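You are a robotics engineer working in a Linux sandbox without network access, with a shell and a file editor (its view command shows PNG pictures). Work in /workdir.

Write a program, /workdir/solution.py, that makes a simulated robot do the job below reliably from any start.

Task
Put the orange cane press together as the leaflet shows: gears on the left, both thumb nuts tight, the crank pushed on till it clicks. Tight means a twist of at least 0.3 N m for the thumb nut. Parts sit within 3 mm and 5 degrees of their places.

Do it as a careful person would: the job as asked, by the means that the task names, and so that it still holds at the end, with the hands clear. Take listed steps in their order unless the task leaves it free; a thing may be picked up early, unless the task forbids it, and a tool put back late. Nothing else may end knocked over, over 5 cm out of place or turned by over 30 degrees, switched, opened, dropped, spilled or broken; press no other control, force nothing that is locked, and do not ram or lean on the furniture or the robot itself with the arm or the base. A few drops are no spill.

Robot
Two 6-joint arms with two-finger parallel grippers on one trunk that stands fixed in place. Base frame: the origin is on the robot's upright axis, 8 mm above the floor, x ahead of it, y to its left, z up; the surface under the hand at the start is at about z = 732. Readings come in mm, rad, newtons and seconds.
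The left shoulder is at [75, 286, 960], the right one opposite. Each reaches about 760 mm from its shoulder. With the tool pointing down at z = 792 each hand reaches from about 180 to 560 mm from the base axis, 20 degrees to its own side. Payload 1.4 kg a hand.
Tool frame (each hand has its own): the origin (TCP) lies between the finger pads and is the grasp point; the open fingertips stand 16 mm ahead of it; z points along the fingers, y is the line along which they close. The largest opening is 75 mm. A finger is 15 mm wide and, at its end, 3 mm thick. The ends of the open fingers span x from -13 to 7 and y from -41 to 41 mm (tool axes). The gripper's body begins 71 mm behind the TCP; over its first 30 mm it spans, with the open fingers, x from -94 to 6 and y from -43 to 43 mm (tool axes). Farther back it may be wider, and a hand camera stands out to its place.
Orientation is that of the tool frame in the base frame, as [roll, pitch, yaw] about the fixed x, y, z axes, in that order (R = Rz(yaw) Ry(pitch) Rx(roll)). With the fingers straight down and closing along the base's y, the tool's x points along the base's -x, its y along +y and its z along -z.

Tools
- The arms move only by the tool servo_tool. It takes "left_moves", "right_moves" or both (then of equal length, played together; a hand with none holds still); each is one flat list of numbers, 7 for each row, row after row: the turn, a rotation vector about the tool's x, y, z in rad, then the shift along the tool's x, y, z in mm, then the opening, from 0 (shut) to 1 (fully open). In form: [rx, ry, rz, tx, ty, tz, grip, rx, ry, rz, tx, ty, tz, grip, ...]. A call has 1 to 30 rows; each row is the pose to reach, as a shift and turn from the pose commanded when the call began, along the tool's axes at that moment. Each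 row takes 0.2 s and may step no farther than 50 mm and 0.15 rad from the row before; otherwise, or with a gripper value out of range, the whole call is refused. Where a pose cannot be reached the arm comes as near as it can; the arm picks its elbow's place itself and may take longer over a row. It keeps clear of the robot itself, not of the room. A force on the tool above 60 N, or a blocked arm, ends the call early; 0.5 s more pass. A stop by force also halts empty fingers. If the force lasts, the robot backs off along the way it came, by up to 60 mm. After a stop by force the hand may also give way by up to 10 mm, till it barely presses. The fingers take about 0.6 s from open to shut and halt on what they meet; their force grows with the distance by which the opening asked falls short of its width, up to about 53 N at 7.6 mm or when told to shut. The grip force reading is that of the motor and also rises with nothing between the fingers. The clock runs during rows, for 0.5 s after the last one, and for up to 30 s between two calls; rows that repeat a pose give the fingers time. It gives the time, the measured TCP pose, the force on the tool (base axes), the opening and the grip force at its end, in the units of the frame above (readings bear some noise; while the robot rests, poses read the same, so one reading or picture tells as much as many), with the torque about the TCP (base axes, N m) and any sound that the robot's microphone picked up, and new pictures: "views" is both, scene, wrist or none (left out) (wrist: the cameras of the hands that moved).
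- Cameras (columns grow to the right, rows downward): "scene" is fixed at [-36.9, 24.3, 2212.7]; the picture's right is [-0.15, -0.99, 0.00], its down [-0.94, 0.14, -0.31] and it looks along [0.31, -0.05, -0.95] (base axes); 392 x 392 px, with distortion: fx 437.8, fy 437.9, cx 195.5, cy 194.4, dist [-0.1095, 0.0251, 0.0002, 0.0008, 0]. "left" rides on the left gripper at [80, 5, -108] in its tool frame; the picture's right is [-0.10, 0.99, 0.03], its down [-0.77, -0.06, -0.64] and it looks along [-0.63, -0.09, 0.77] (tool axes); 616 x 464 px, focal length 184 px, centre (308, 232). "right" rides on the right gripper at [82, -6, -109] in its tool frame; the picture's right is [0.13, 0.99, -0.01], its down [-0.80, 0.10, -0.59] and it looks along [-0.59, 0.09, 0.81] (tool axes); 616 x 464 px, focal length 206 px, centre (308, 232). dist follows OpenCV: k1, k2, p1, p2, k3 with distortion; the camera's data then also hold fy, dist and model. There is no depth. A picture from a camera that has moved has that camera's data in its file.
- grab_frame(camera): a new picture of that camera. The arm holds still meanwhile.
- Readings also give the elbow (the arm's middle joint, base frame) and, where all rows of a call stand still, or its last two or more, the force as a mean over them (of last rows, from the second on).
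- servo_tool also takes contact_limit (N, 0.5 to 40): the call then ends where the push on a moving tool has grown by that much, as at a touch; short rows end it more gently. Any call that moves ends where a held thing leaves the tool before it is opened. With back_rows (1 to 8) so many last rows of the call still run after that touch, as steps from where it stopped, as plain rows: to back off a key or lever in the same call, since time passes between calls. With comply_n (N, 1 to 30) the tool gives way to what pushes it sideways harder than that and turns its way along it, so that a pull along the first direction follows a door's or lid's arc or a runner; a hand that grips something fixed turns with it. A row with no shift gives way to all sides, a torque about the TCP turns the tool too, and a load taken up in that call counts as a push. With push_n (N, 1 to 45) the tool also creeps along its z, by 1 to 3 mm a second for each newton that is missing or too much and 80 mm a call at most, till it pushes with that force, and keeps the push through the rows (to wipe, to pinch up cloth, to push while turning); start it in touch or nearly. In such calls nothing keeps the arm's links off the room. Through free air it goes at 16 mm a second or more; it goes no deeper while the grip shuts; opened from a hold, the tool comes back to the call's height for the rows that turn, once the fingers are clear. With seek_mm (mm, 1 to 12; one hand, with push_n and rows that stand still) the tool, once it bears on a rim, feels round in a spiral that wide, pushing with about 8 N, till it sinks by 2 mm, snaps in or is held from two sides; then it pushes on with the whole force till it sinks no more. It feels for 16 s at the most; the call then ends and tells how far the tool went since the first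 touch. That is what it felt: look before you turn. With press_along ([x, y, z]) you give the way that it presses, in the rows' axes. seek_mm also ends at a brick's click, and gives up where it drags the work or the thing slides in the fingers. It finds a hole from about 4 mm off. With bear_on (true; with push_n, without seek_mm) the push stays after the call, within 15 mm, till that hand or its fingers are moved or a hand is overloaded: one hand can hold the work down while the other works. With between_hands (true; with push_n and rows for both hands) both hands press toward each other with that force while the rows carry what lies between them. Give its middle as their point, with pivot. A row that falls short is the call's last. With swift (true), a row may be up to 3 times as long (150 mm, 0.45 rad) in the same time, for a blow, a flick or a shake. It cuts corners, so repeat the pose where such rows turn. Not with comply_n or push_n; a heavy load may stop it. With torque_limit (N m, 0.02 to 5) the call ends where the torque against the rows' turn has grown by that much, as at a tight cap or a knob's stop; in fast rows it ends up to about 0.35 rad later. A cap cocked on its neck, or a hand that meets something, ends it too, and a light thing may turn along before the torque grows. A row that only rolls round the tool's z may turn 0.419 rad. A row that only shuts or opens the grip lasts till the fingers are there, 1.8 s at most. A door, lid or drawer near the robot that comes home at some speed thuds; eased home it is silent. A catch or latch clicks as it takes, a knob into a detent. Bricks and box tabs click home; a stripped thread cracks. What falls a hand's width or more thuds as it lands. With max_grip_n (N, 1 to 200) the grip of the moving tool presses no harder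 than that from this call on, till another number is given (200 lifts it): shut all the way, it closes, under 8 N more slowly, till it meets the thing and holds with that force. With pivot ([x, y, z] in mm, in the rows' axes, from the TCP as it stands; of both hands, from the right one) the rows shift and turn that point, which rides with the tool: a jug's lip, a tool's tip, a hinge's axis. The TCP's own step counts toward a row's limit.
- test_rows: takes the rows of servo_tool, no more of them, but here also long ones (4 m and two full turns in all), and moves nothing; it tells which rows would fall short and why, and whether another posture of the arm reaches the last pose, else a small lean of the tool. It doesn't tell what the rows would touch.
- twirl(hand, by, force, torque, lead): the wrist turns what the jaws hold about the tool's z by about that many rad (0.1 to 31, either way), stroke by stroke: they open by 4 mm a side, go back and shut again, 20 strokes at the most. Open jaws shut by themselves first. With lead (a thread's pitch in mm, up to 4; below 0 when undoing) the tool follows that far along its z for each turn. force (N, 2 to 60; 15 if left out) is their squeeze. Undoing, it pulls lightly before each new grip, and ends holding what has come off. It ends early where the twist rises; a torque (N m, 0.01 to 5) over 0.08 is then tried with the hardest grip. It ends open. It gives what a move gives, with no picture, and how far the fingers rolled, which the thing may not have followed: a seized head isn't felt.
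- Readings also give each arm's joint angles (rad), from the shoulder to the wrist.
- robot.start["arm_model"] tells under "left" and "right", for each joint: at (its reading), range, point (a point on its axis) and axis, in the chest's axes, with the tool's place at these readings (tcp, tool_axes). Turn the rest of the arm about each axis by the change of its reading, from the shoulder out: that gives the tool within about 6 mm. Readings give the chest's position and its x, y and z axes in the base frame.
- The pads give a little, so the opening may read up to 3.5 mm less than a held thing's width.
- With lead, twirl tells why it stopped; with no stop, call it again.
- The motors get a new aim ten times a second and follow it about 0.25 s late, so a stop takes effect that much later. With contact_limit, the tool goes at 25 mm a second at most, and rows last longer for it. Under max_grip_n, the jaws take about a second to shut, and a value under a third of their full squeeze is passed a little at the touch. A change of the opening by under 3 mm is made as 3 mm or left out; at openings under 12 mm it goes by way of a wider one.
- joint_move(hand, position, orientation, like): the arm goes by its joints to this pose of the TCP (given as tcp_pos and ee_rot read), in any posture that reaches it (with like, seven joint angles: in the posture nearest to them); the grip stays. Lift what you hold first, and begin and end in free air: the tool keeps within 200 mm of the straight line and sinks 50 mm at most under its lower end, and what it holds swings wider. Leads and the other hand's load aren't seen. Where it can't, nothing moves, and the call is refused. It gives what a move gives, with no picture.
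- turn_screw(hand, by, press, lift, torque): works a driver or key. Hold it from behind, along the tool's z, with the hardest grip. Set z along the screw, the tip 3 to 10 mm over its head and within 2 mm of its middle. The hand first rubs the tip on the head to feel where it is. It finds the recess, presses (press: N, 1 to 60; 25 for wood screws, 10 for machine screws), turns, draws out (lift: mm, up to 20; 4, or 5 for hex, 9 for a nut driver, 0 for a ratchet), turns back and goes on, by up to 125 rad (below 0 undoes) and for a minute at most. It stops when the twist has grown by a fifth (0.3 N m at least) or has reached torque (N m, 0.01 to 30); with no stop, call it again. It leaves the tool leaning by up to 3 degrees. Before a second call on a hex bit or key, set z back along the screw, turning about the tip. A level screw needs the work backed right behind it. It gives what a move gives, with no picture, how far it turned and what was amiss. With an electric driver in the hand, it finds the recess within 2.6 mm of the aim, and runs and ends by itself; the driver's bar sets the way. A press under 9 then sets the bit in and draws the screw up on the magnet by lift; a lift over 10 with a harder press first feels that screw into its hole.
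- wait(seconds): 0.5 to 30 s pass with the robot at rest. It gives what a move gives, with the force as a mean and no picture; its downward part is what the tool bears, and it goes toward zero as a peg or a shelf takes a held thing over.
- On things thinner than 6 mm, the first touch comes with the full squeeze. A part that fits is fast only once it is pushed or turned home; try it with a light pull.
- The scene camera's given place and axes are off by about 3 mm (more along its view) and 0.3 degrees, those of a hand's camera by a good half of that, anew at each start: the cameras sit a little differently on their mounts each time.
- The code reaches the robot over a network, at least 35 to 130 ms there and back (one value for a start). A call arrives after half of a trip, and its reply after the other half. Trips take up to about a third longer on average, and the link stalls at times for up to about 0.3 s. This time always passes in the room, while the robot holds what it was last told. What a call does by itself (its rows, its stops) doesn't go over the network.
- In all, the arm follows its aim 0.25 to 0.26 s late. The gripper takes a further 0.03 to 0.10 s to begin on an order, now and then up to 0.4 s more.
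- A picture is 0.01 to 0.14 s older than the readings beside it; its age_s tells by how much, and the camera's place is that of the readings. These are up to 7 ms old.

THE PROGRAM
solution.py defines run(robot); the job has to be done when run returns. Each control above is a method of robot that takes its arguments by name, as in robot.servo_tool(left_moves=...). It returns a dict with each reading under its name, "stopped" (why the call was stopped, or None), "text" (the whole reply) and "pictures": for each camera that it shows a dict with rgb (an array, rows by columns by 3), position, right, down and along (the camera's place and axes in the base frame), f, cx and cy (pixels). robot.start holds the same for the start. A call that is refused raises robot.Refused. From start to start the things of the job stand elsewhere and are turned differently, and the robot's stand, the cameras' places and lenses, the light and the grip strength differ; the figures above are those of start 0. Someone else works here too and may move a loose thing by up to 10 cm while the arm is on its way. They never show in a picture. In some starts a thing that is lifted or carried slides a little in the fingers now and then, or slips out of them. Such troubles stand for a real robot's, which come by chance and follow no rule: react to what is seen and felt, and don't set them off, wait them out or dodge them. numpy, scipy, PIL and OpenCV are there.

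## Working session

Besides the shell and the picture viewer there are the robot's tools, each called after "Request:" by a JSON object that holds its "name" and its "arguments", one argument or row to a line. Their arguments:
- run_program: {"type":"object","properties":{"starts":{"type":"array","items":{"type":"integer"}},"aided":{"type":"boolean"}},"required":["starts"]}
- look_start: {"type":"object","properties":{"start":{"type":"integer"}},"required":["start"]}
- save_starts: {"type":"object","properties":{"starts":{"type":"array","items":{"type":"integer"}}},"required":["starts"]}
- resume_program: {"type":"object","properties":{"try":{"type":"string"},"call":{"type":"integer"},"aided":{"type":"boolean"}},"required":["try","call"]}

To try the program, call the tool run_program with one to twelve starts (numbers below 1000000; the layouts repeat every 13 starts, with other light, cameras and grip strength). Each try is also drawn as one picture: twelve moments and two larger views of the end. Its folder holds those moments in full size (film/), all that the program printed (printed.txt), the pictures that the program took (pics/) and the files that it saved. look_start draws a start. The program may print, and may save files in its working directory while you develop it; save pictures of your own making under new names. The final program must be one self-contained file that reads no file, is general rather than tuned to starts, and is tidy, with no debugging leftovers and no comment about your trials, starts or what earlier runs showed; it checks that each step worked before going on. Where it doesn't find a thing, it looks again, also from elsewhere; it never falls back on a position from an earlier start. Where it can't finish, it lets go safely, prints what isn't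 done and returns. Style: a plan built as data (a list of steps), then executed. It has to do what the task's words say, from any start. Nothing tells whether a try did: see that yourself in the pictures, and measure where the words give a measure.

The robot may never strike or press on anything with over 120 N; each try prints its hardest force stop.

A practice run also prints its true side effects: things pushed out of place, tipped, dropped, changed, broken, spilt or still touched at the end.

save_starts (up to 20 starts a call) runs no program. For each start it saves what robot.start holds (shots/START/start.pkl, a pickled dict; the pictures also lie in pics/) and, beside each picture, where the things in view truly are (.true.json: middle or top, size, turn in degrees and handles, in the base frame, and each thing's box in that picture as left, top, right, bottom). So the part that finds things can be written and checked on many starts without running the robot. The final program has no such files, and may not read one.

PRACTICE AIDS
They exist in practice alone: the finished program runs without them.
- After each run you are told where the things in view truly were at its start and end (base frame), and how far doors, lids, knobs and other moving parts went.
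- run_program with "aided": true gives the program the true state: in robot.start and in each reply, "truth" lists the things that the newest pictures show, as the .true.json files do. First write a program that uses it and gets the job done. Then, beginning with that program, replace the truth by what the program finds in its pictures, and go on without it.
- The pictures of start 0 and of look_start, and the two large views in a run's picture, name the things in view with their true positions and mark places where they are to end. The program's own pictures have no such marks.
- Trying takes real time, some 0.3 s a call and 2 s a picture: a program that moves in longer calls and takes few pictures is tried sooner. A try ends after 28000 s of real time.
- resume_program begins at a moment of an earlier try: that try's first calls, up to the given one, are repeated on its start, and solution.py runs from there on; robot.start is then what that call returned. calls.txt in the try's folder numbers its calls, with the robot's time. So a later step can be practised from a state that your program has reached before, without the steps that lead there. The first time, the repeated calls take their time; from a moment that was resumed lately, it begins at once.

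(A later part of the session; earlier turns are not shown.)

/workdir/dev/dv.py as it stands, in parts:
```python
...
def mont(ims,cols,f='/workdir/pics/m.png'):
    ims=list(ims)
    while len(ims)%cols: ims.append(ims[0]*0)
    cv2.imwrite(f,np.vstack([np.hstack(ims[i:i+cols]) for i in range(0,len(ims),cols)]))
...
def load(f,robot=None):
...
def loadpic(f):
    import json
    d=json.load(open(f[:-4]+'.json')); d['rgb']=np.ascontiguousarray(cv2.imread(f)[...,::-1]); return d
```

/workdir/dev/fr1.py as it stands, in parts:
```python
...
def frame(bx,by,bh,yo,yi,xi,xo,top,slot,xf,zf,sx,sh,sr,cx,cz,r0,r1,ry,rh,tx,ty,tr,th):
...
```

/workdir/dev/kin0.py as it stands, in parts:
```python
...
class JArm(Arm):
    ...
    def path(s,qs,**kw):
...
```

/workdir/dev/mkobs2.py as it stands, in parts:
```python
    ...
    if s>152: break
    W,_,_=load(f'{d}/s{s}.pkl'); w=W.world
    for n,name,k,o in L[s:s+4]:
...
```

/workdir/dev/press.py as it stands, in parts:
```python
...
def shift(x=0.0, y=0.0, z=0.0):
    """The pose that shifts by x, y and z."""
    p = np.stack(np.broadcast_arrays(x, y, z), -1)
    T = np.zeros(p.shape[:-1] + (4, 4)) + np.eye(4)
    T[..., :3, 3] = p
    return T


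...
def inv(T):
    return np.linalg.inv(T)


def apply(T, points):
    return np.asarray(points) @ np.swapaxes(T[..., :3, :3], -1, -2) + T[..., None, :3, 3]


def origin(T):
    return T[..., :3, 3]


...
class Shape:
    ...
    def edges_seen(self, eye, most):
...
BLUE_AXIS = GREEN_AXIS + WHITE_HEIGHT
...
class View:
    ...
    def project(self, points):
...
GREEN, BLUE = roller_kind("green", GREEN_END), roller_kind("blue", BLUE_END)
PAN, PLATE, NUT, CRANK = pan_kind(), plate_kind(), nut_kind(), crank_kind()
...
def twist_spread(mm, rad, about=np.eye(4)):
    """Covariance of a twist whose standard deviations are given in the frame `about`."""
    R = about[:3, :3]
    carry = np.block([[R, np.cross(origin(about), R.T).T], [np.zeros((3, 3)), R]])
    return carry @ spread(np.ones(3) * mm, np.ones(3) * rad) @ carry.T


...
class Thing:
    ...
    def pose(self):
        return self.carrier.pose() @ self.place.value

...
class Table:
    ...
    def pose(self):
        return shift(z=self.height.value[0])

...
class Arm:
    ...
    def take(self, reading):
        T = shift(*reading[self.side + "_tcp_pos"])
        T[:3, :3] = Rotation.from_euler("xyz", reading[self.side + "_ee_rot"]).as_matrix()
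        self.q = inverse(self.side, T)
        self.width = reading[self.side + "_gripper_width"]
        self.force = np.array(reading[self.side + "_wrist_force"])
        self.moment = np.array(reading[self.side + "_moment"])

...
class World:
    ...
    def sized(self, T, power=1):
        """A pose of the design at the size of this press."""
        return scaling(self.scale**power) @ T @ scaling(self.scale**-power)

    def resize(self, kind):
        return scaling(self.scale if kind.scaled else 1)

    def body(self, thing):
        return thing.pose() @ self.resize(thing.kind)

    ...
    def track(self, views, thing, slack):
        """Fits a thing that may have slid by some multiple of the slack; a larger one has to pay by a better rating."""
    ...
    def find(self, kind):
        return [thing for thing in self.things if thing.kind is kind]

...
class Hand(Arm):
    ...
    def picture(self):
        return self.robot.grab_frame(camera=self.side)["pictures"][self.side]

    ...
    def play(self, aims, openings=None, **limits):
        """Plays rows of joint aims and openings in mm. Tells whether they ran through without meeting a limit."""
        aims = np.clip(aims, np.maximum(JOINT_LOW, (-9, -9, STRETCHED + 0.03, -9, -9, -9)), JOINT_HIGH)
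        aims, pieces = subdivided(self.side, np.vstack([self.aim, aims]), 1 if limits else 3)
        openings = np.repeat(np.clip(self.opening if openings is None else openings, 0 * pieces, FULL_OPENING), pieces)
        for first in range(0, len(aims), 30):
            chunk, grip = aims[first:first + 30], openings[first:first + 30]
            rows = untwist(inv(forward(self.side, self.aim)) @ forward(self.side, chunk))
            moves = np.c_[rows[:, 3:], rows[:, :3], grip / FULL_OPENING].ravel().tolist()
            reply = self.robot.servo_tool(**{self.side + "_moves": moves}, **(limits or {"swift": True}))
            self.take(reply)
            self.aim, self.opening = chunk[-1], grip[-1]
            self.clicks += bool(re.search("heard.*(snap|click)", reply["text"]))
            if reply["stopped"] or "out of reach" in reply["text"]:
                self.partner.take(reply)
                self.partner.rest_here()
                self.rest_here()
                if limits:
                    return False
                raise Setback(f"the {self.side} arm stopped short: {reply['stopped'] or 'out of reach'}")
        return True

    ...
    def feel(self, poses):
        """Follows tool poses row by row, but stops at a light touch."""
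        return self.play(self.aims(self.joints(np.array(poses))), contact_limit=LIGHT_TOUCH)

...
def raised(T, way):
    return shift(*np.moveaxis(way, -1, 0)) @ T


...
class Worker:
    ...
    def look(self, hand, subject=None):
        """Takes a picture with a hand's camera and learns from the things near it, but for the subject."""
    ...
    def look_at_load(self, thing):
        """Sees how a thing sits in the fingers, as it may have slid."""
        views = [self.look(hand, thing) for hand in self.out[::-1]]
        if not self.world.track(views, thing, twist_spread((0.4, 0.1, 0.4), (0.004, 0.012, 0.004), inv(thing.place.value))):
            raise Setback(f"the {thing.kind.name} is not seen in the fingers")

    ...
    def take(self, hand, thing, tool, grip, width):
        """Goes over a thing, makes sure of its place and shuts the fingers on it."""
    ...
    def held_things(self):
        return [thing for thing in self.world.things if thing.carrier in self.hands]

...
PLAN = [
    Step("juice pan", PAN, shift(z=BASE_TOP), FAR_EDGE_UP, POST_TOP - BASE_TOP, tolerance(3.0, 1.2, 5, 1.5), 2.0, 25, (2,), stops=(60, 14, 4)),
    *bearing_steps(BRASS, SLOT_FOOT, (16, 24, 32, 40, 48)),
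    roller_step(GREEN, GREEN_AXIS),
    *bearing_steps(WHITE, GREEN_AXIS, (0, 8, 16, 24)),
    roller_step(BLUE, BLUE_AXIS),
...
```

View /workdir/runs/033_start131/film.png

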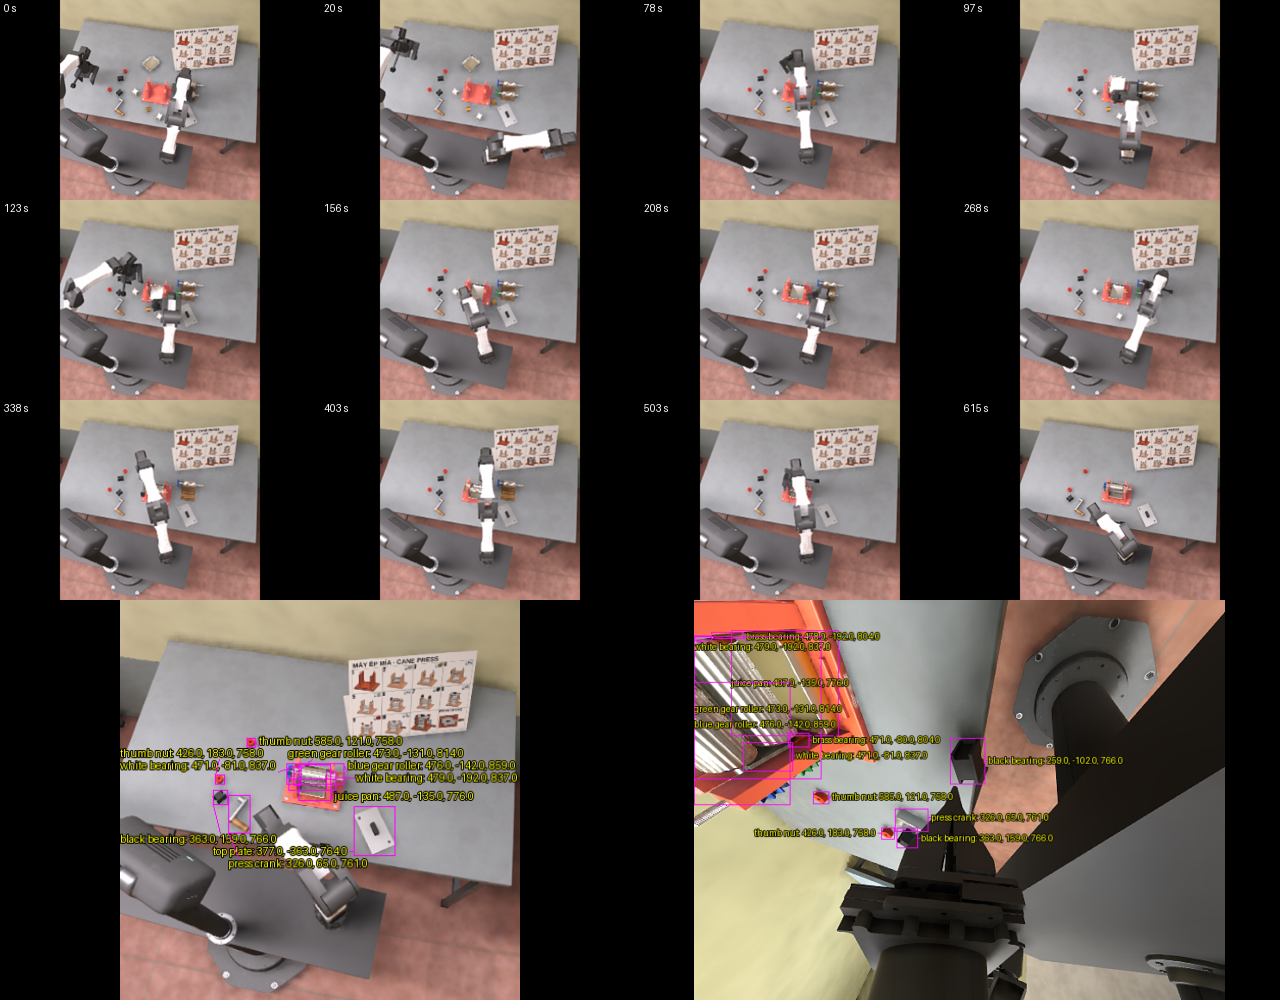

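```bash
cd /workdir; dev/lg 033_start131 | awk '/^\[201\]/ {p=1} p' | head -12; dev/lg 033_start136 | awk '/^\[27\]/ {p=1} p' | head -12;  dev/lg 033_start136 | awk '/^\[139\]/ {p=1} p' | head -24; dev/lg 033_start136 | awk '/^\[239\]/ {p=1} p' | head -26; cd dev; python3 - <<'E'
from dv import *
def near(r,n):
    fs=sorted(int(os.path.basename(f)[:-4]) for f in glob.glob(f'../runs/{r}/ov/*')); return cv2.resize(cv2.imread(f'../runs/{r}/ov/{[f for f in fs if f>=n][0]}.jpg'),(375,375),interpolation=cv2.INTER_AREA)
mont([near('033_start131',n) for n in (203,208)]+[near('033_start136',n) for n in (37,152,153,241,248,256)],4)
E
```

```text
[201] blue gear roller t=444 cpu=61
 [201-201] best_grip right at [580 -343 784] tilt 25
 [203] confirm 0.61 frame 0.63 moved [0.3 -0.1 -0.6 0 0.2 0] true [477.1 -133.5 747.2]
 [204-207] settle 0.2 [-0.2 0.2 0.3 0.4 -0.4 0.2] F[-1 0 -1]
 [207-208] settle 0.7 [-1.5 0.4 0.3 0.4 0.1 0.1] F[-2 0 0]
 [208-209] grip 0 -> 44.8
[210] blue gear roller t=462 cpu=63
 [211] track 55 55 55 fr 32 moved [0.9 1.6 2.3 -0.1 -0.3 0.6] true [476.3 -132.9 743.5] tilt 0.6/90
 [212-212] weigh 3.83 +-0.47 F[2 1 -4]
 [213] !! heard: thud, thud
 [216] track 36 53 35 55 38 35 fr 73 64 moved [-1.1 0 1.7 0.1 0.2 -0.3] true [474.5 -135.8 746.8] tilt 0.8/89
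 [219] track 24 55 22 55 24 55 fr 74 67 moved [-0.5 0 0.6 -0.3 0.1 0] true [474.9 -135.1 747.8] tilt 1.0/89
[27] juice pan t=50 cpu=19
 [27-27] best_grip right at [325 -5 741] tilt 0
 [30] confirm 0.55 frame 0.57 moved [-0.8 -0.2 0 -0.1 -0.2 0.1] true [512.4 -35.6 748.7]
 [31-32] settle 0.9 [1.4 0.9 -1.8 0 -0.8 0] F[1 1 0]
 [32-35] settle 0.5 [-0.6 0.3 0.6 0 -0.5 -0.2] F[1 1 0]
 [35-36] grip 0 -> 2.7
[37] juice pan t=90 cpu=23
 [38] track 61 63 fr 63 moved [-0.3 0.5 -1.4 0.1 0.5 -0.2] true [512.5 -34.6 750] tilt 1.2/0
 [39] !! stopped in row 10 (right hand): the held thing left the tool; the commanded pose is now the measured one
juice pan: the right arm stopped short: stopped in row 10 (right hand): the held thing left the tool; the commanded pose is now the measured one
 [42-64] survey scale 1.024 [509 -34 744] thumb[339 331] thumb[230 158] top p[603 246] green[675 -204] blue [728 -157] black[381 231] black[481 -216] crank[555 -272] bras
[64] juice pan t=142 cpu=32
[139] right brass bearing t=290 cpu=50
 [139-139] best_grip right at [208 51 747] tilt 50
 [141] confirm 0.56 frame -1.00 moved [-1.5 -0.8 -0.2 -0.4 0.1 -0.8] true [515.4 -34.7 748.4]
 [142-143] settle 0.7 [1.1 -0.1 -1.5 0.5 -0.3 -0.4] F[1 1 -1]
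 [143-144] settle 0.9 [0.6 -0.3 1.1 0.4 -0.4 -0.3] F[0 0 0]
 [144-145] grip 0 -> 25.9
[146] right brass bearing t=303 cpu=51
 [147] track 66 66 fr -100 moved [-0.5 -0.1 1.8 -1.4 -0.2 -0.2] true [512.3 -34.4 747.2] tilt 2.0/0
 [148-148] weigh 1.77 +-0.25 F[0 -1 0]
 [151] track 75 58 75 58 fr 71 69 moved [0.1 -0.2 0 0.5 0.8 -0.5] true [511.7 -36.8 748.4] tilt 2.5/2
 [154] track 68 56 69 56 fr 72 70 moved [0 0 -0.1 0.2 0.1 0] true [511.6 -37.4 748.5] tilt 0.6/1
 [154-158] settle 0.5 [-0.2 0.2 -0.5 0.7 -0.2 -0.2] F[0 0 -2]
 depth 3.3 [-1.1 -1.3 0]
 [162] track 65 58 67 58 fr 71 71 moved [0.4 -0.2 0.5 0 -0.2 -0.2] true [511.9 -37.7 748.1] tilt 0.7/1
 [162-165] settle 0.5 [-0.4 -0.1 -1.6 0.7 -0.2 -0.1] F[1 0 -2]
 depth 2.0 [0 0 -0.2]
 [169] track 56 59 58 56 fr 70 68 moved [-0.4 0 -0.3 0.1 0.1 -0.1] true [512.4 -37.6 749] tilt 0.8/1
 [169-175] settle 0.5 [-0.3 -0.2 -0.6 0.6 -0.3 0.2] F[1 0 -2]
 [177] track 67 58 69 53 fr 71 66 moved [-0.1 0.2 -0.6 0.1 0.7 0.2] true [511.4 -36.8 748.3] tilt 0.8/0
 [177-180] settle 0.6 [0.4 0.1 -0.1 1 -0.1 0.1] F[-1 0 -2]
 depth 2.4 [-1.8 -1.1 0.3]
 [184] track 59 57 61 55 fr 71 64 moved [0.5 -0.2 0.9 0 -0.7 -0.1] true [512.2 -37.7 747.9] tilt 0.2/1
 [184-189] settle 0.8 [0 -0.3 -0.7 0.2 -0.7 0.1] F[0 0 -2]
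 depth 2.8 [-1.5 -0.8 0.3]
[239] green gear roller t=443 cpu=66
 [239-239] best_grip right at [673 -203 782] tilt 35
 [241] confirm 0.46 frame -1.00 moved [0 0 0 0 0 0] true [512.1 -39.6 749.4]
 [241] tried 0.45 frame -1.00 moved [0.3 0.9 -0.4 0 0 -0.2] true [512.5 -40.5 749.7]
 [242-244] settle 0.4 [0.5 -0.6 1.3 0.6 0 0.2] F[1 1 0]
 [244-246] settle 0.6 [-0.8 0.1 -0.8 0.3 0.3 0.2] F[3 0 0]
 [246-247] grip 0 -> 50.2
 [247-248] grip 63 -> 63.2
green gear roller: the fingers missed the green gear roller
[249] green gear roller t=461 cpu=68
 [249-249] best_grip right at [672 -202 781] tilt 24
 [251] confirm 0.56 frame 0.53 moved [1 -0.8 1.3 0 0 0.1] true [511.5 -39.2 747.6]
 [252-252] settle 0.8 [1.2 1.1 0.1 0.2 -0.4 0] F[-5 -1 1]
 [252-256] settle 1.1 [-0.9 -1.5 -1.4 -0.5 -0.4 -0.2] F[-3 0 0]
 [256-257] grip 0 -> 44.8
[258] green gear roller t=476 cpu=69
 [259] track 29 29 16 fr -100 moved [0 0 0 0 0 0] true [510.5 -40.3 744.6] tilt 1.9/91
 [260-260] weigh 4.80 +-2.40 F[0 -1 -9]
 [260-261] feel True off [-3.1 -1.2 0.9 -0.3 0.8 -0.2] F[-7 -2 -4]
green gear roller: the green gear roller is not seen in the fingers
[263] green gear roller t=488 cpu=70
 [263-263] best_grip right at [671 -204 784] tilt 35
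 [265] confirm 0.45 frame -1.00 moved [0 0 0 0 0 0] true [512 -36.7 747.6]
 [265] tried 0.44 frame -1.00 moved [2.2 -0.1 0.8 0 0 0.1] true [510.3 -38 746.9]
 [266-266] settle 1.0 [-0.9 1.5 1.1 -0.1 -0.1 0] F[-5 0 0]
 [266-270] settle 4.3 [1.1 1.6 5.6 -0.4 -0.7 -0.2] F[-1 0 4]
```

View /workdir/pics/m.png

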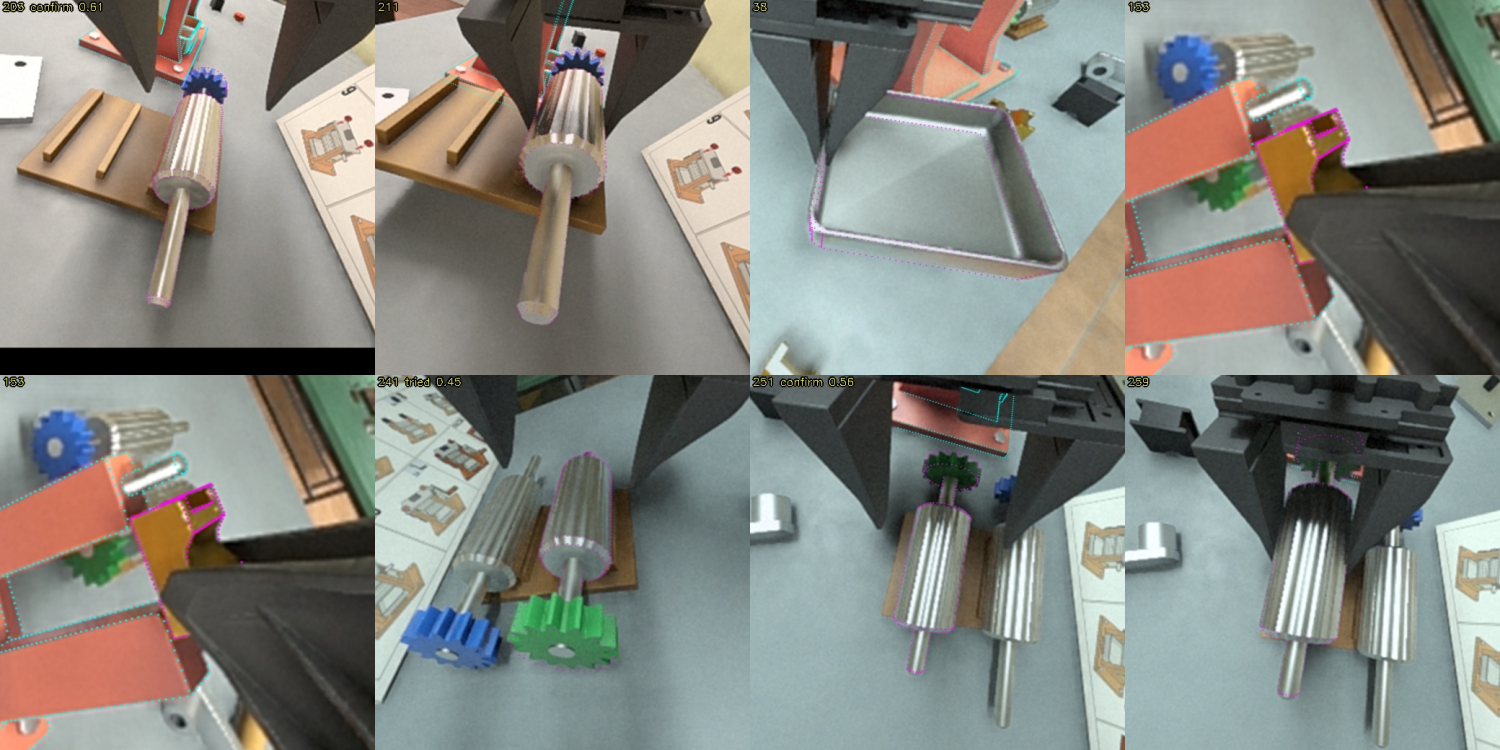

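```bash
cd /workdir; dev/lg 033_start142 | awk '/^\[344\]/ {p=1} p' | sed -n '7,40p' | cut -c1-130; dev/lg 033_start142 'settle' | awk '/^\[628\]/ {p=1} p' | sed -n '4,16p;38,70p' | cut -c1-130; cd dev; cat > ovn.py <<'E'
from dv import *
def near(r,n,k):
    d=glob.glob(f'/workdir/runs/{r}*')[0]; fs=sorted(int(os.path.basename(f)[:-4]) for f in glob.glob(f'{d}/ov/*')); return [cv2.imread(f'{d}/ov/{f}.jpg') for f in fs if f>=n][:k]
ims=[]
for a in sys.argv[1:]:
    if '_' in a: r=a.replace('_','_start')
    else: ims+=near(r,int(a.split('+')[0]),int((a+'+1').split('+')[1]))
c=min(len(ims),3) if len(ims)<=6 else 4 if len(ims)<=12 else 6; s=min(520,1500//c)
mont([cv2.resize(i,(s,s),interpolation=cv2.INTER_AREA) for i in ims],c)
E
python3 ovn.py 033_142 358+2 640+2 700+2
```

```text
[354] left thumb nut t=771 cpu=86
 [355] track 78 75 fr 40 moved [-1.8 -1.8 0.4 -0.4 0.5 0] true [438.6 -100.1 728.7] tilt 2.5/1
 [356-356] weigh 0.19 +-0.10 F[-2 2 0]
 [359] track 64 72 62 72 fr 63 56 moved [-0.1 -0.8 3.6 0.5 -0.2 -0.1] true [433.6 -101.9 728.4] tilt 0.6/2
 [362] track 69 72 68 71 fr 63 59 moved [0.1 -0.2 1.3 -0.1 0.2 0] true [435.2 -101.5 727.4] tilt 1.0/2
 [362-367] settle 0.7 [0 0.1 -0.2 0.1 1 2.1] F[0 0 1]
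 depth -2.9 [-1.5 1.4 3.3]
 [371] track 77 73 77 73 fr 63 57 moved [0 0.1 0.3 0.1 0 0.1] true [435.4 -100.6 727.7] tilt 1.2/2
 [371-379] settle 1.6 [-0.7 0.6 -1.5 -0.1 0.6 0.1] F[-1 1 0]
 [381] track 76 67 76 66 fr 63 61 moved [0.1 0.1 -1.1 0.2 0 0] true [434.6 -100.8 727.8] tilt 0.9/2
 [381-381] settle 0.9 [-0.4 -0.1 -2.6 -0.1 0.7 0] F[-1 1 0]
 depth -2.2 [-2 2.9 4.1]
 [385] track 68 70 72 71 fr 63 56 moved [-0.1 0.5 0.1 0.2 0 0.1] true [435.1 -101.1 727.8] tilt 1.2/2
 [385-391] settle 1.0 [-0.4 0.4 0 -0.5 -0.6 -0.6] F[1 0 0]
 [393] track 78 73 78 73 fr 64 61 moved [0 -0.1 -0.4 0.1 0 0] true [435 -101.2 728.5] tilt 0.8/3
 [393-400] settle 0.4 [0 0 -0.5 -0.6 0.2 0.6] F[-1 1 0]
 depth -2.2 [-2.4 1.1 2.2]
 [404] track 75 74 78 74 fr 63 55 moved [-0.1 0.4 0.4 0 0.1 0.1] true [436.2 -101 728] tilt 0.6/2
 [404-407] settle 0.5 [-0.2 -0.1 0 -0.8 -0.3 -0.9] F[2 -2 0]
 depth -2.6 [-0.3 1 3.5]
 [411] track 75 67 76 66 fr 64 58 moved [0 -0.4 0.8 -0.1 0 0] true [435.5 -100.3 727.5] tilt 1.2/1
 [411-414] settle 0.9 [-0.4 0.3 -0.6 -0.2 0.6 0.3] F[3 -1 1]
 depth -2.8 [-2.8 2.6 3.1]
 [418] track 71 68 70 68 fr 62 65 moved [0.1 0 0.4 0.1 0 0.1] true [435.2 -101.2 727.5] tilt 1.4/1
 [418-420] settle 0.9 [-0.2 0.4 -1.6 -0.1 0.2 0.2] F[3 -1 1]
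 depth 7.3 [-2 1.3 1]
 [421-422] feel True off [-0.1 0.8 2.7 0 0.8 1.4] F[7 0 2]
 left 10.9
[424] left thumb nut t=859 cpu=94
 [428] screw_down 0.81 frame -1.00 moved [-0.1 0 -0.2 0.2 0 -6.4] true [435.6 -100.4 729.2]
 [429-431] settle 3.6 [-0.2 -0.4 -5.4 -0.3 0.7 0] F[0 0 0]
 [431-432] grip 0 -> 28.5
 [433-434] grip 47 -> 46.6
 [436] screw_down 0.78 frame -1.00 moved [0 0.1 0 -0.1 0 -4] true [435.6 -100.5 728.2]
 [633-634] grip 0 -> 7.8
[635] crank t=1289 cpu=109
 [636] track 73 73 fr 60 moved [-0.9 -0.6 0.3 -0.4 0.4 -0.4] true [435.8 -104.3 726.1] tilt 90.5/90
 [637-637] weigh 1.21 +-0.49 F[1 0 0]
 [640] track 59 73 59 73 fr 69 72 moved [0.2 0 -0.3 0.1 -0.2 0] true [440.5 -102.2 727.2] tilt 89.7/90
 [643] track 58 72 60 72 fr 69 74 moved [-0.1 -0.1 0.1 0 -0.1 0] true [441 -101.8 727.8] tilt 90.0/91
 depth 3.0 [0.7 -3.3 -1]
 [648] track 60 72 61 72 fr 67 75 moved [-0.1 0 0 0.1 0 0] true [440.6 -101.7 727.5] tilt 90.5/91
 depth 3.0 [0.6 -3.2 -0.9]
 [653] track 61 72 62 72 fr 69 76 moved [0 0 -0.1 0.1 0 0] true [440.8 -101.9 727.4] tilt 90.6/90
 depth 3.3 [0.9 -3.2 -1.5]
 [659] track 62 73 61 73 fr 66 74 moved [0 0 0 0 0 0] true [440.6 -102.4 727] tilt 90.2/90
 depth 3.3 [0.9 -3 0.1]
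 [754] track 61 73 61 73 fr 65 77 moved [0.2 0 0.2 0 0 0] true [441 -102 727.5] tilt 90.2/91
 [764] track 61 73 61 73 fr 64 76 moved [0.2 0 -0.1 0 0 0] true [440.8 -101.6 726.7] tilt 89.7/92
 depth 3.5 [1.3 -2.3 0.2]
 [768] track 60 72 60 72 fr 63 73 moved [0 0 0.1 0.1 0.1 0] true [440.5 -102.3 727.4] tilt 90.6/90
 depth 3.5 [0.9 -2.8 -1.6]
 [776] track 58 72 59 72 fr 63 73 moved [-0.3 -0.1 0 0 -0.1 0] true [441 -101.8 726.9] tilt 90.1/90
 depth 13.9 [-0.1 -0.3 -1.4]
 [780-781] push 3 F[-2 -3 -2]
 [781-782] push 6 F[-3 -4 -1]
 [783] !! heard: snap
 [782-783] push 9 F[-4 -10 0]
 [783-784] push 10 F[-3 -12 0]
 [784-785] push 4 F[-2 -5 0]
 [785-786] push 0 F[0 1 -2]
 [786-787] push 3 F[3 2 0]
 [787-788] push 4 F[2 5 0]
 left 4.2
 [788-789] push 1 F[-3 0 0]
 [789-790] push 0 F[0 2 0]
END 794 1485.6 127.135856284
```

View /workdir/pics/m.png

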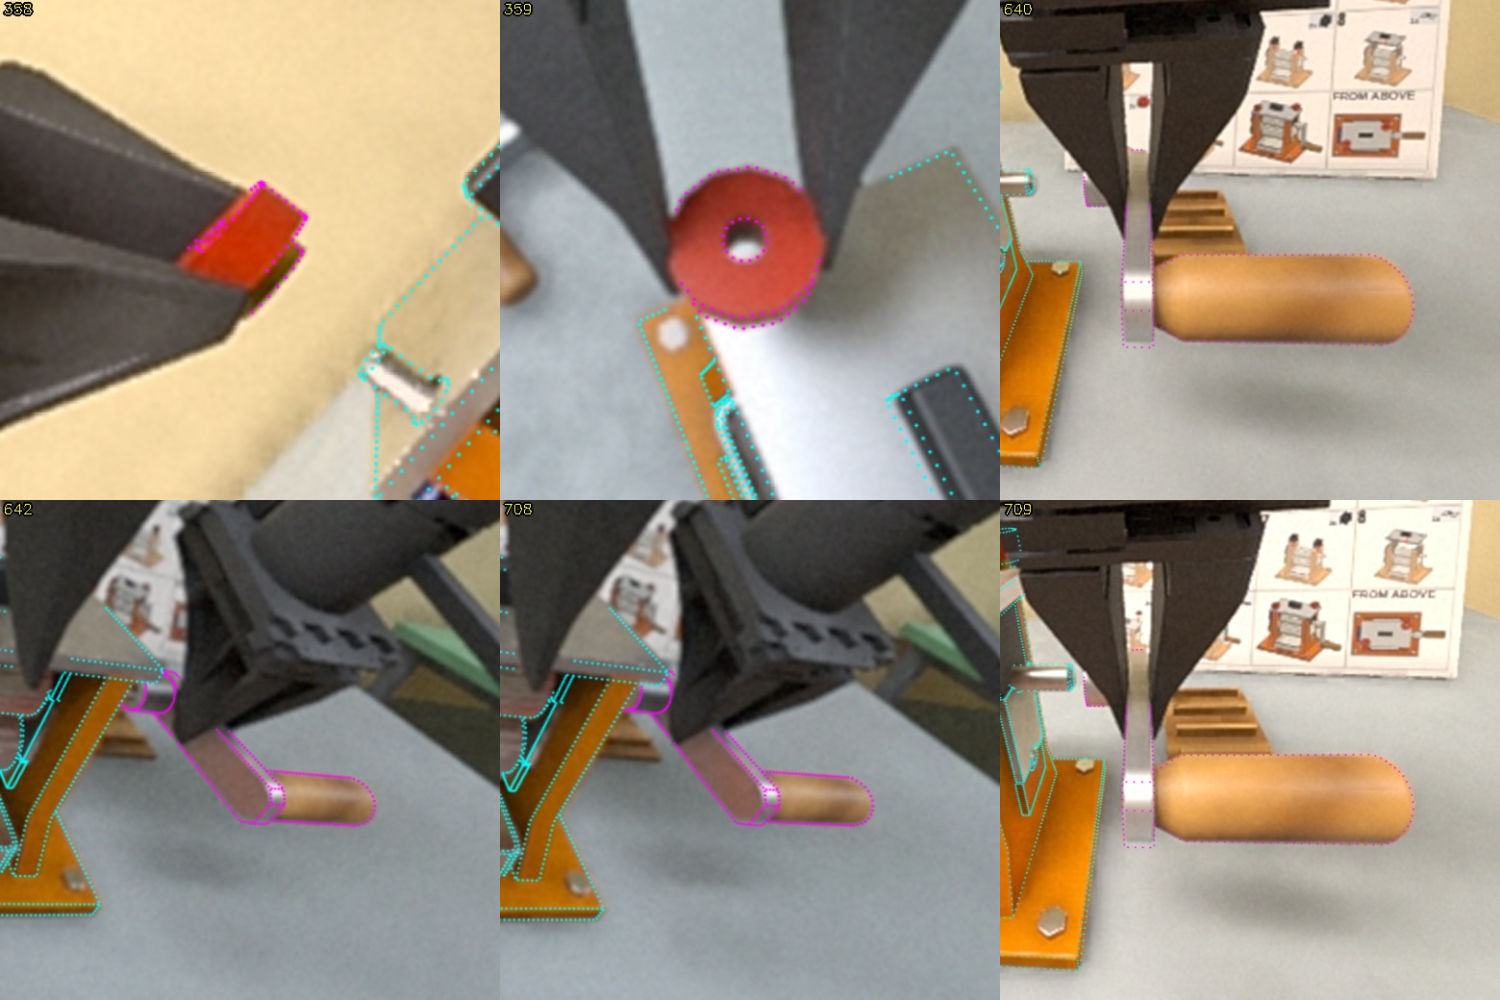

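```bash
cd /workdir/dev; cat > rp.py <<'E'
"replay helpers: feed recorded pictures to a saved worker"
from dv import *
def replay(run,s):
    d=glob.glob(f'/workdir/runs/{run}*')[0]; w,i,n=load(f'{d}/s{s}.pkl'); L,A=pickle.load(open(d+'/L.pkl','rb')); N={l[0]:l for l in L}
    def at(n):
        for h in w.hands:
            o=[l[3] for l in L if l[0]<=n and h.side+'_tcp_pos' in l[3]][-1]; h.take(o)
            m=[l[0] for l in L if l[0]<=n and l[1]=='grab_frame' and l[2]['camera']==h.side]
            if m: h.picture=lambda m=m[-1]:loadpic(f'{d}/raw/{m}.png')
        return N[n][3].get('truth')
    return w,PLAN[i],at,N
def zoom(v,items,p,r=30,size=500):
    sc=size/(2*r); c=v.project(apply(inv(v.pose()),[p]))[0]; M=np.array([[sc,0,(r-c[0])*sc],[0,sc,(r-c[1])*sc]])
    im=cv2.warpAffine(np.ascontiguousarray((255*(v.rgb[...,::-1]/255.)**0.8).astype(np.uint8)),M,(size,size),flags=cv2.INTER_CUBIC)
    for k,(sh,T) in enumerate(items):
        C=inv(v.pose())@T; uv=v.project(apply(C,sh.edges_seen(origin(inv(C)),3000)[:,0]))@M[:,:2].T+M[:,2]
        for q in uv: cv2.circle(im,tuple(np.round(np.clip(q,-999,9999)*16).astype(int)),20,[(255,0,255),(255,255,0),(0,255,0)][min(k,2)],-1,cv2.LINE_AA,4)
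    return np.ascontiguousarray(im[::-1,::-1])
E
python3 - <<'E'
from rp import *
w,st,at,N=replay('033_start142',635); W=w.world; t=w.held_things()[0]; b=W.find(BLUE)[0]
print([n for n in N if n>635 and N[n][1]=='grab_frame'])
ims=[]
for n in (640,643,648,709,776):
    tr=at(n); w.out=[w.hands[1],w.hands[0]]
    vs=[w.look(h,t) for h in w.out[::-1]]; W.track(vs,t,twist_spread((0.4, 0.1, 0.4), (0.004, 0.012, 0.004), inv(t.place.value)))
    print(n,origin(inv(W.frame.pose())@t.pose()),origin(W.sized(st.seat)))
    if n in(643,709,776):
        for v in vs: ims.append(zoom(v,[(CRANK.shape,W.body(t)),(BLUE.shape,W.body(W.frame)@shift(z=BLUE_AXIS))],origin(t.pose()@shift(0,4,0)),32))
print([(x['name'],x['centre'],x['size'],x['yaw']) for x in tr if 'blue' in x['name'] or 'crank' in x['name']],W.scale)
mont(ims[::2]+ims[1::2],3)
E
```

```text
[636, 639, 640, 642, 643, 647, 648, 652, 653, 658, 659, 665, 666, 675, 676, 680, 681, 691, 692, 698, 699, 708, 709, 714, 715, 718, 719, 723, 724, 729, 730, 739, 740, 747, 748, 753, 754, 763, 764, 767, 768, 775, 776]
640 [   0.43 -126.48  118.42] [  0.   -82.56 116.9 ]
643 [  -0.32 -109.88  116.94] [  0.   -82.56 116.9 ]
648 [  -1.12 -109.83  114.84] [  0.   -82.56 116.9 ]
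709 [   2.01 -105.96  115.68] [  0.   -82.56 116.91]
776 [  -0.78 -108.69  117.21] [  0.   -82.56 116.91]
[('blue gear roller', [437.0, -105.0, 847.0], [52.0, 51.0, 191.0], 177.0), ('press crank', [391.0, -254.0, 845.0], [103.0, 25.0, 94.0], 177.0)] 1.0192348056170584
```

View /workdir/pics/m.png

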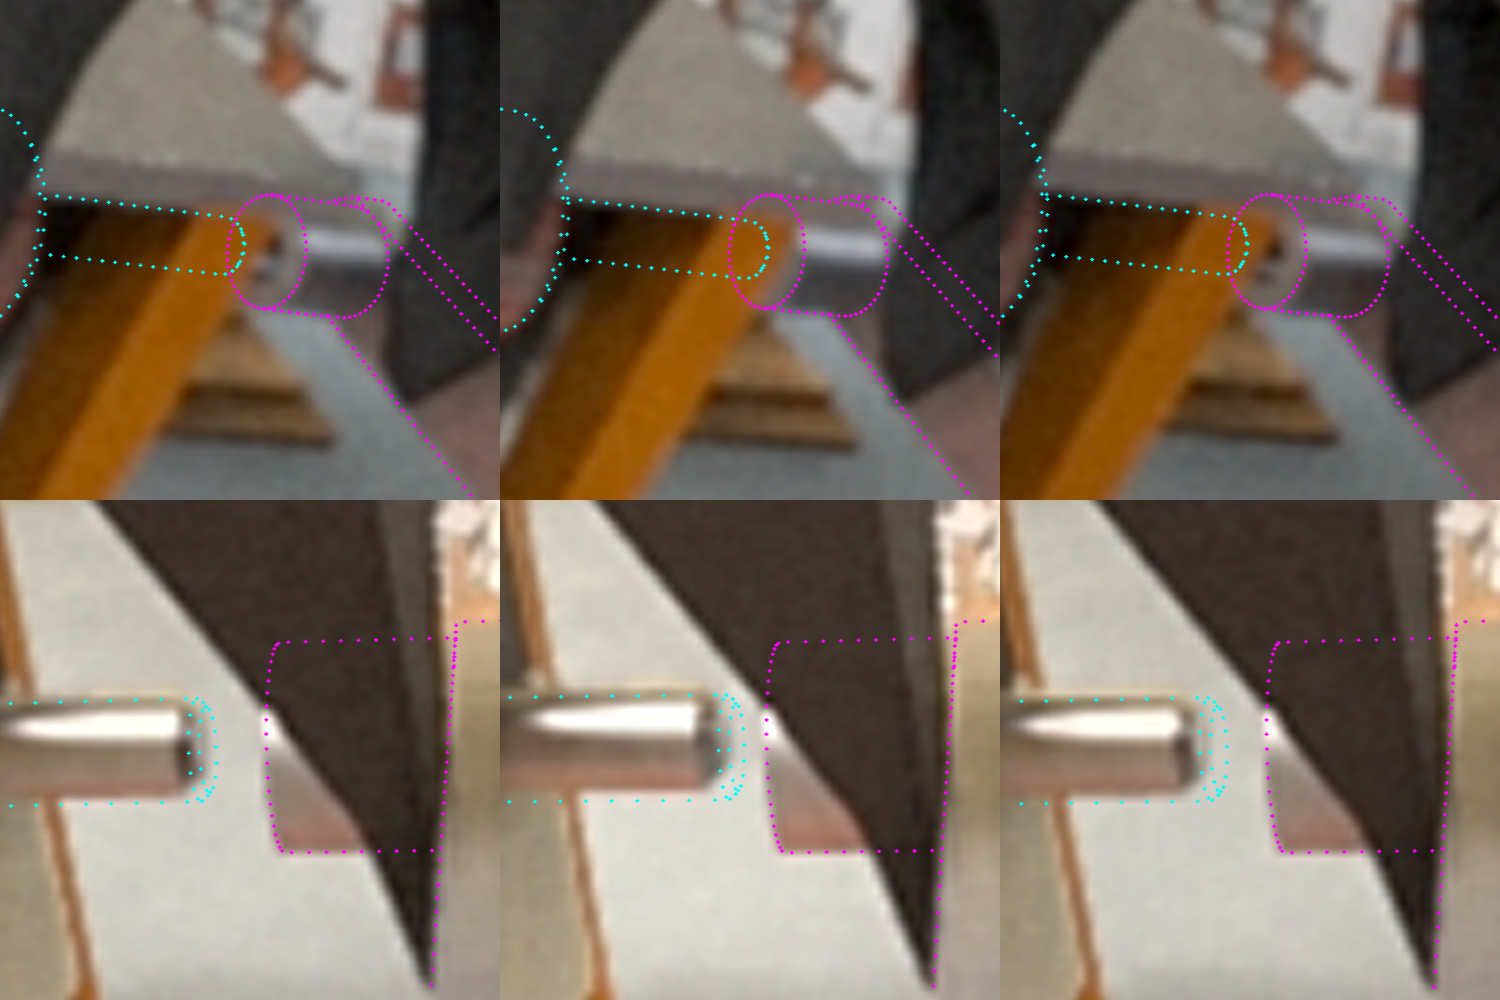

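```bash
cd /workdir/dev; cat > sw.py <<'E'
from rp import *
w,st,at,N=replay(sys.argv[1].replace('_','_start'),int(sys.argv[2])); W=w.world; t=w.held_things()[0]; h=t.carrier
rel=lambda:origin(inv(W.frame.pose())@t.pose())-origin(W.sized(raised(st.seat,st.entry*st.direction)))
for n in range(int(sys.argv[2])+3,int(sys.argv[3])):
    name,k=N[n][1:3]
    if name=='grab_frame' and k['camera']==h.side:
        at(n); w.out=[h,h.partner][:1+(N[n-1][1]=='grab_frame')]; w.look_at_load(t)
    if name=='servo_tool' and 'contact_limit' in k and len(k[h.side+'_moves'])==56:
        at(n-1); a=rel(); q=h.q; at(n); print(n,a,rel(),((h.q-q)/DEG))
E
python3 sw.py 033_142 635 782; python3 sw.py 033_142 354 422;  python3 sw.py 033_136 146 235
```

```text
645 [ 2.22 -5.96 -0.33] [-0.32  2.55 -0.63] [ 2.47  0.01  0.   -0.05  2.29  0.14]
650 [ 1.8  -4.67 -0.3 ] [-0.33  2.64 -0.58] [ 2.2   0.03 -0.04 -0.01  2.12  0.05]
656 [ 2.66 -5.18  0.91] [0.42 2.89 0.62] [ 2.26  0.06 -0.08 -0.    2.03  0.01]
663 [ 2.81 -5.21 -0.96] [ 0.52  2.89 -1.14] [ 2.37  0.   -0.01 -0.06  2.24  0.15]
673 [ 1.97 -6.7  -0.07] [-0.59  2.77  0.13] [ 2.6   0.02 -0.18  0.16  2.26  0.15]
678 [ 3.71 -5.1   0.86] [1.3  3.03 0.79] [ 2.45  0.04 -0.15  0.16  2.41  0.08]
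689 [ 2.17 -5.32 -1.71] [-0.22  2.51 -2.35] [ 2.13  0.09 -0.05  0.    1.82  0.1 ]
696 [ 1.26 -5.67  1.79] [-1.73  4.22  1.49] [ 2.16  0.04 -0.   -0.06  1.18  0.07]
712 [ 3.74 -4.28 -0.41] [ 1.4   3.09 -0.44] [ 2.1  -0.04  0.02 -0.02  1.9   0.07]
721 [ 1.01 -6.48 -1.04] [-1.87  2.93 -1.22] [ 2.48 -0.01 -0.03  0.01  1.99  0.05]
727 [ 2.92 -5.48  2.08] [0.42 3.2  1.85] [ 2.23 -0.01  0.04 -0.13  1.76  0.03]
745 [ 3.41 -4.95 -2.24] [ 0.99  3.23 -2.88] [ 2.45  0.08 -0.06  0.    2.38  0.12]
751 [ 0.56 -4.31  1.38] [-2.1   4.58  1.34] [ 2.02  0.06 -0.13  0.1   1.22 -0.05]
765 [ 4.3  -4.04  0.13] [ 2.23  3.27 -0.08] [ 2.05  0.03 -0.1   0.07  1.86  0.03]
773 [ 0.49 -4.03 -1.93] [-1.87  3.08 -2.24] [ 2.14  0.   -0.01  0.01  2.02  0.01]
780 [ 2.42 -6.1   2.65] [-2.59 13.41  3.09] [ 3.29 -0.04  0.06 -0.43  0.49  0.12]
368 [ 0.7  -0.32  6.87] [ 0.29 -0.45  3.31] [-0.11  0.58 -0.06  0.05 -0.47 -0.07]
382 [-0.76 -0.01  7.01] [-1.36 -0.46  2.56] [-0.1   0.65  0.05 -0.07 -0.58  0.02]
401 [0.63 0.35 9.07] [0.03 0.03 2.42] [ 0.08  0.9  -0.14  0.05  0.03  0.08]
408 [ 0.89 -1.11  9.6 ] [-0.1  -0.48  2.78] [-0.04  0.87 -0.02  0.15 -0.11 -0.11]
415 [-0.78  0.12  8.95] [-0.83  0.47  3.05] [-0.13  0.88 -0.13  0.08 -0.33 -0.02]
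421 [1.23 0.67 7.97] [ 0.25  1.42 -7.14] [ 0.01  1.95 -0.16  0.03  0.09 -0.2 ]
159 [ 0.43 -0.02  6.47] [ 0.28 -0.69 -2.96] [-0.07  1.12  0.08 -0.46  0.02  0.03]
166 [-0.31 -0.69  3.57] [ 0.6  -0.89 -1.84] [ 0.03  0.74  0.03 -0.52  0.01 -0.03]
181 [1.17 0.7  6.36] [ 1.51  0.47 -2.09] [-0.04  1.01  0.18 -0.66 -0.11 -0.09]
190 [ 1.21 -1.42  5.33] [ 0.52 -1.48 -2.68] [-0.02  0.9   0.03 -0.12  0.04 -0.01]
196 [-0.77  0.09  4.37] [-0.49 -0.41 -3.  ] [-0.    0.89  0.11 -0.52  0.09 -0.06]
207 [1.3  0.42 4.63] [ 1.21  0.78 -3.13] [ 0.04  0.88  0.13 -0.38  0.02 -0.02]
212 [-0.25 -1.7   3.56] [-0.79 -0.8  -3.38] [-0.03  0.77  0.06 -0.11 -0.31 -0.09]
219 [-0.22  1.1   3.16] [ 0.3   0.26 -2.25] [-0.03  0.69  0.12 -0.58  0.11  0.04]
233 [ 0.06 -0.66  6.36] [-0.72  0.11 -5.02] [ 0.06  1.28  0.01 -0.09  0.05  0.03]
```

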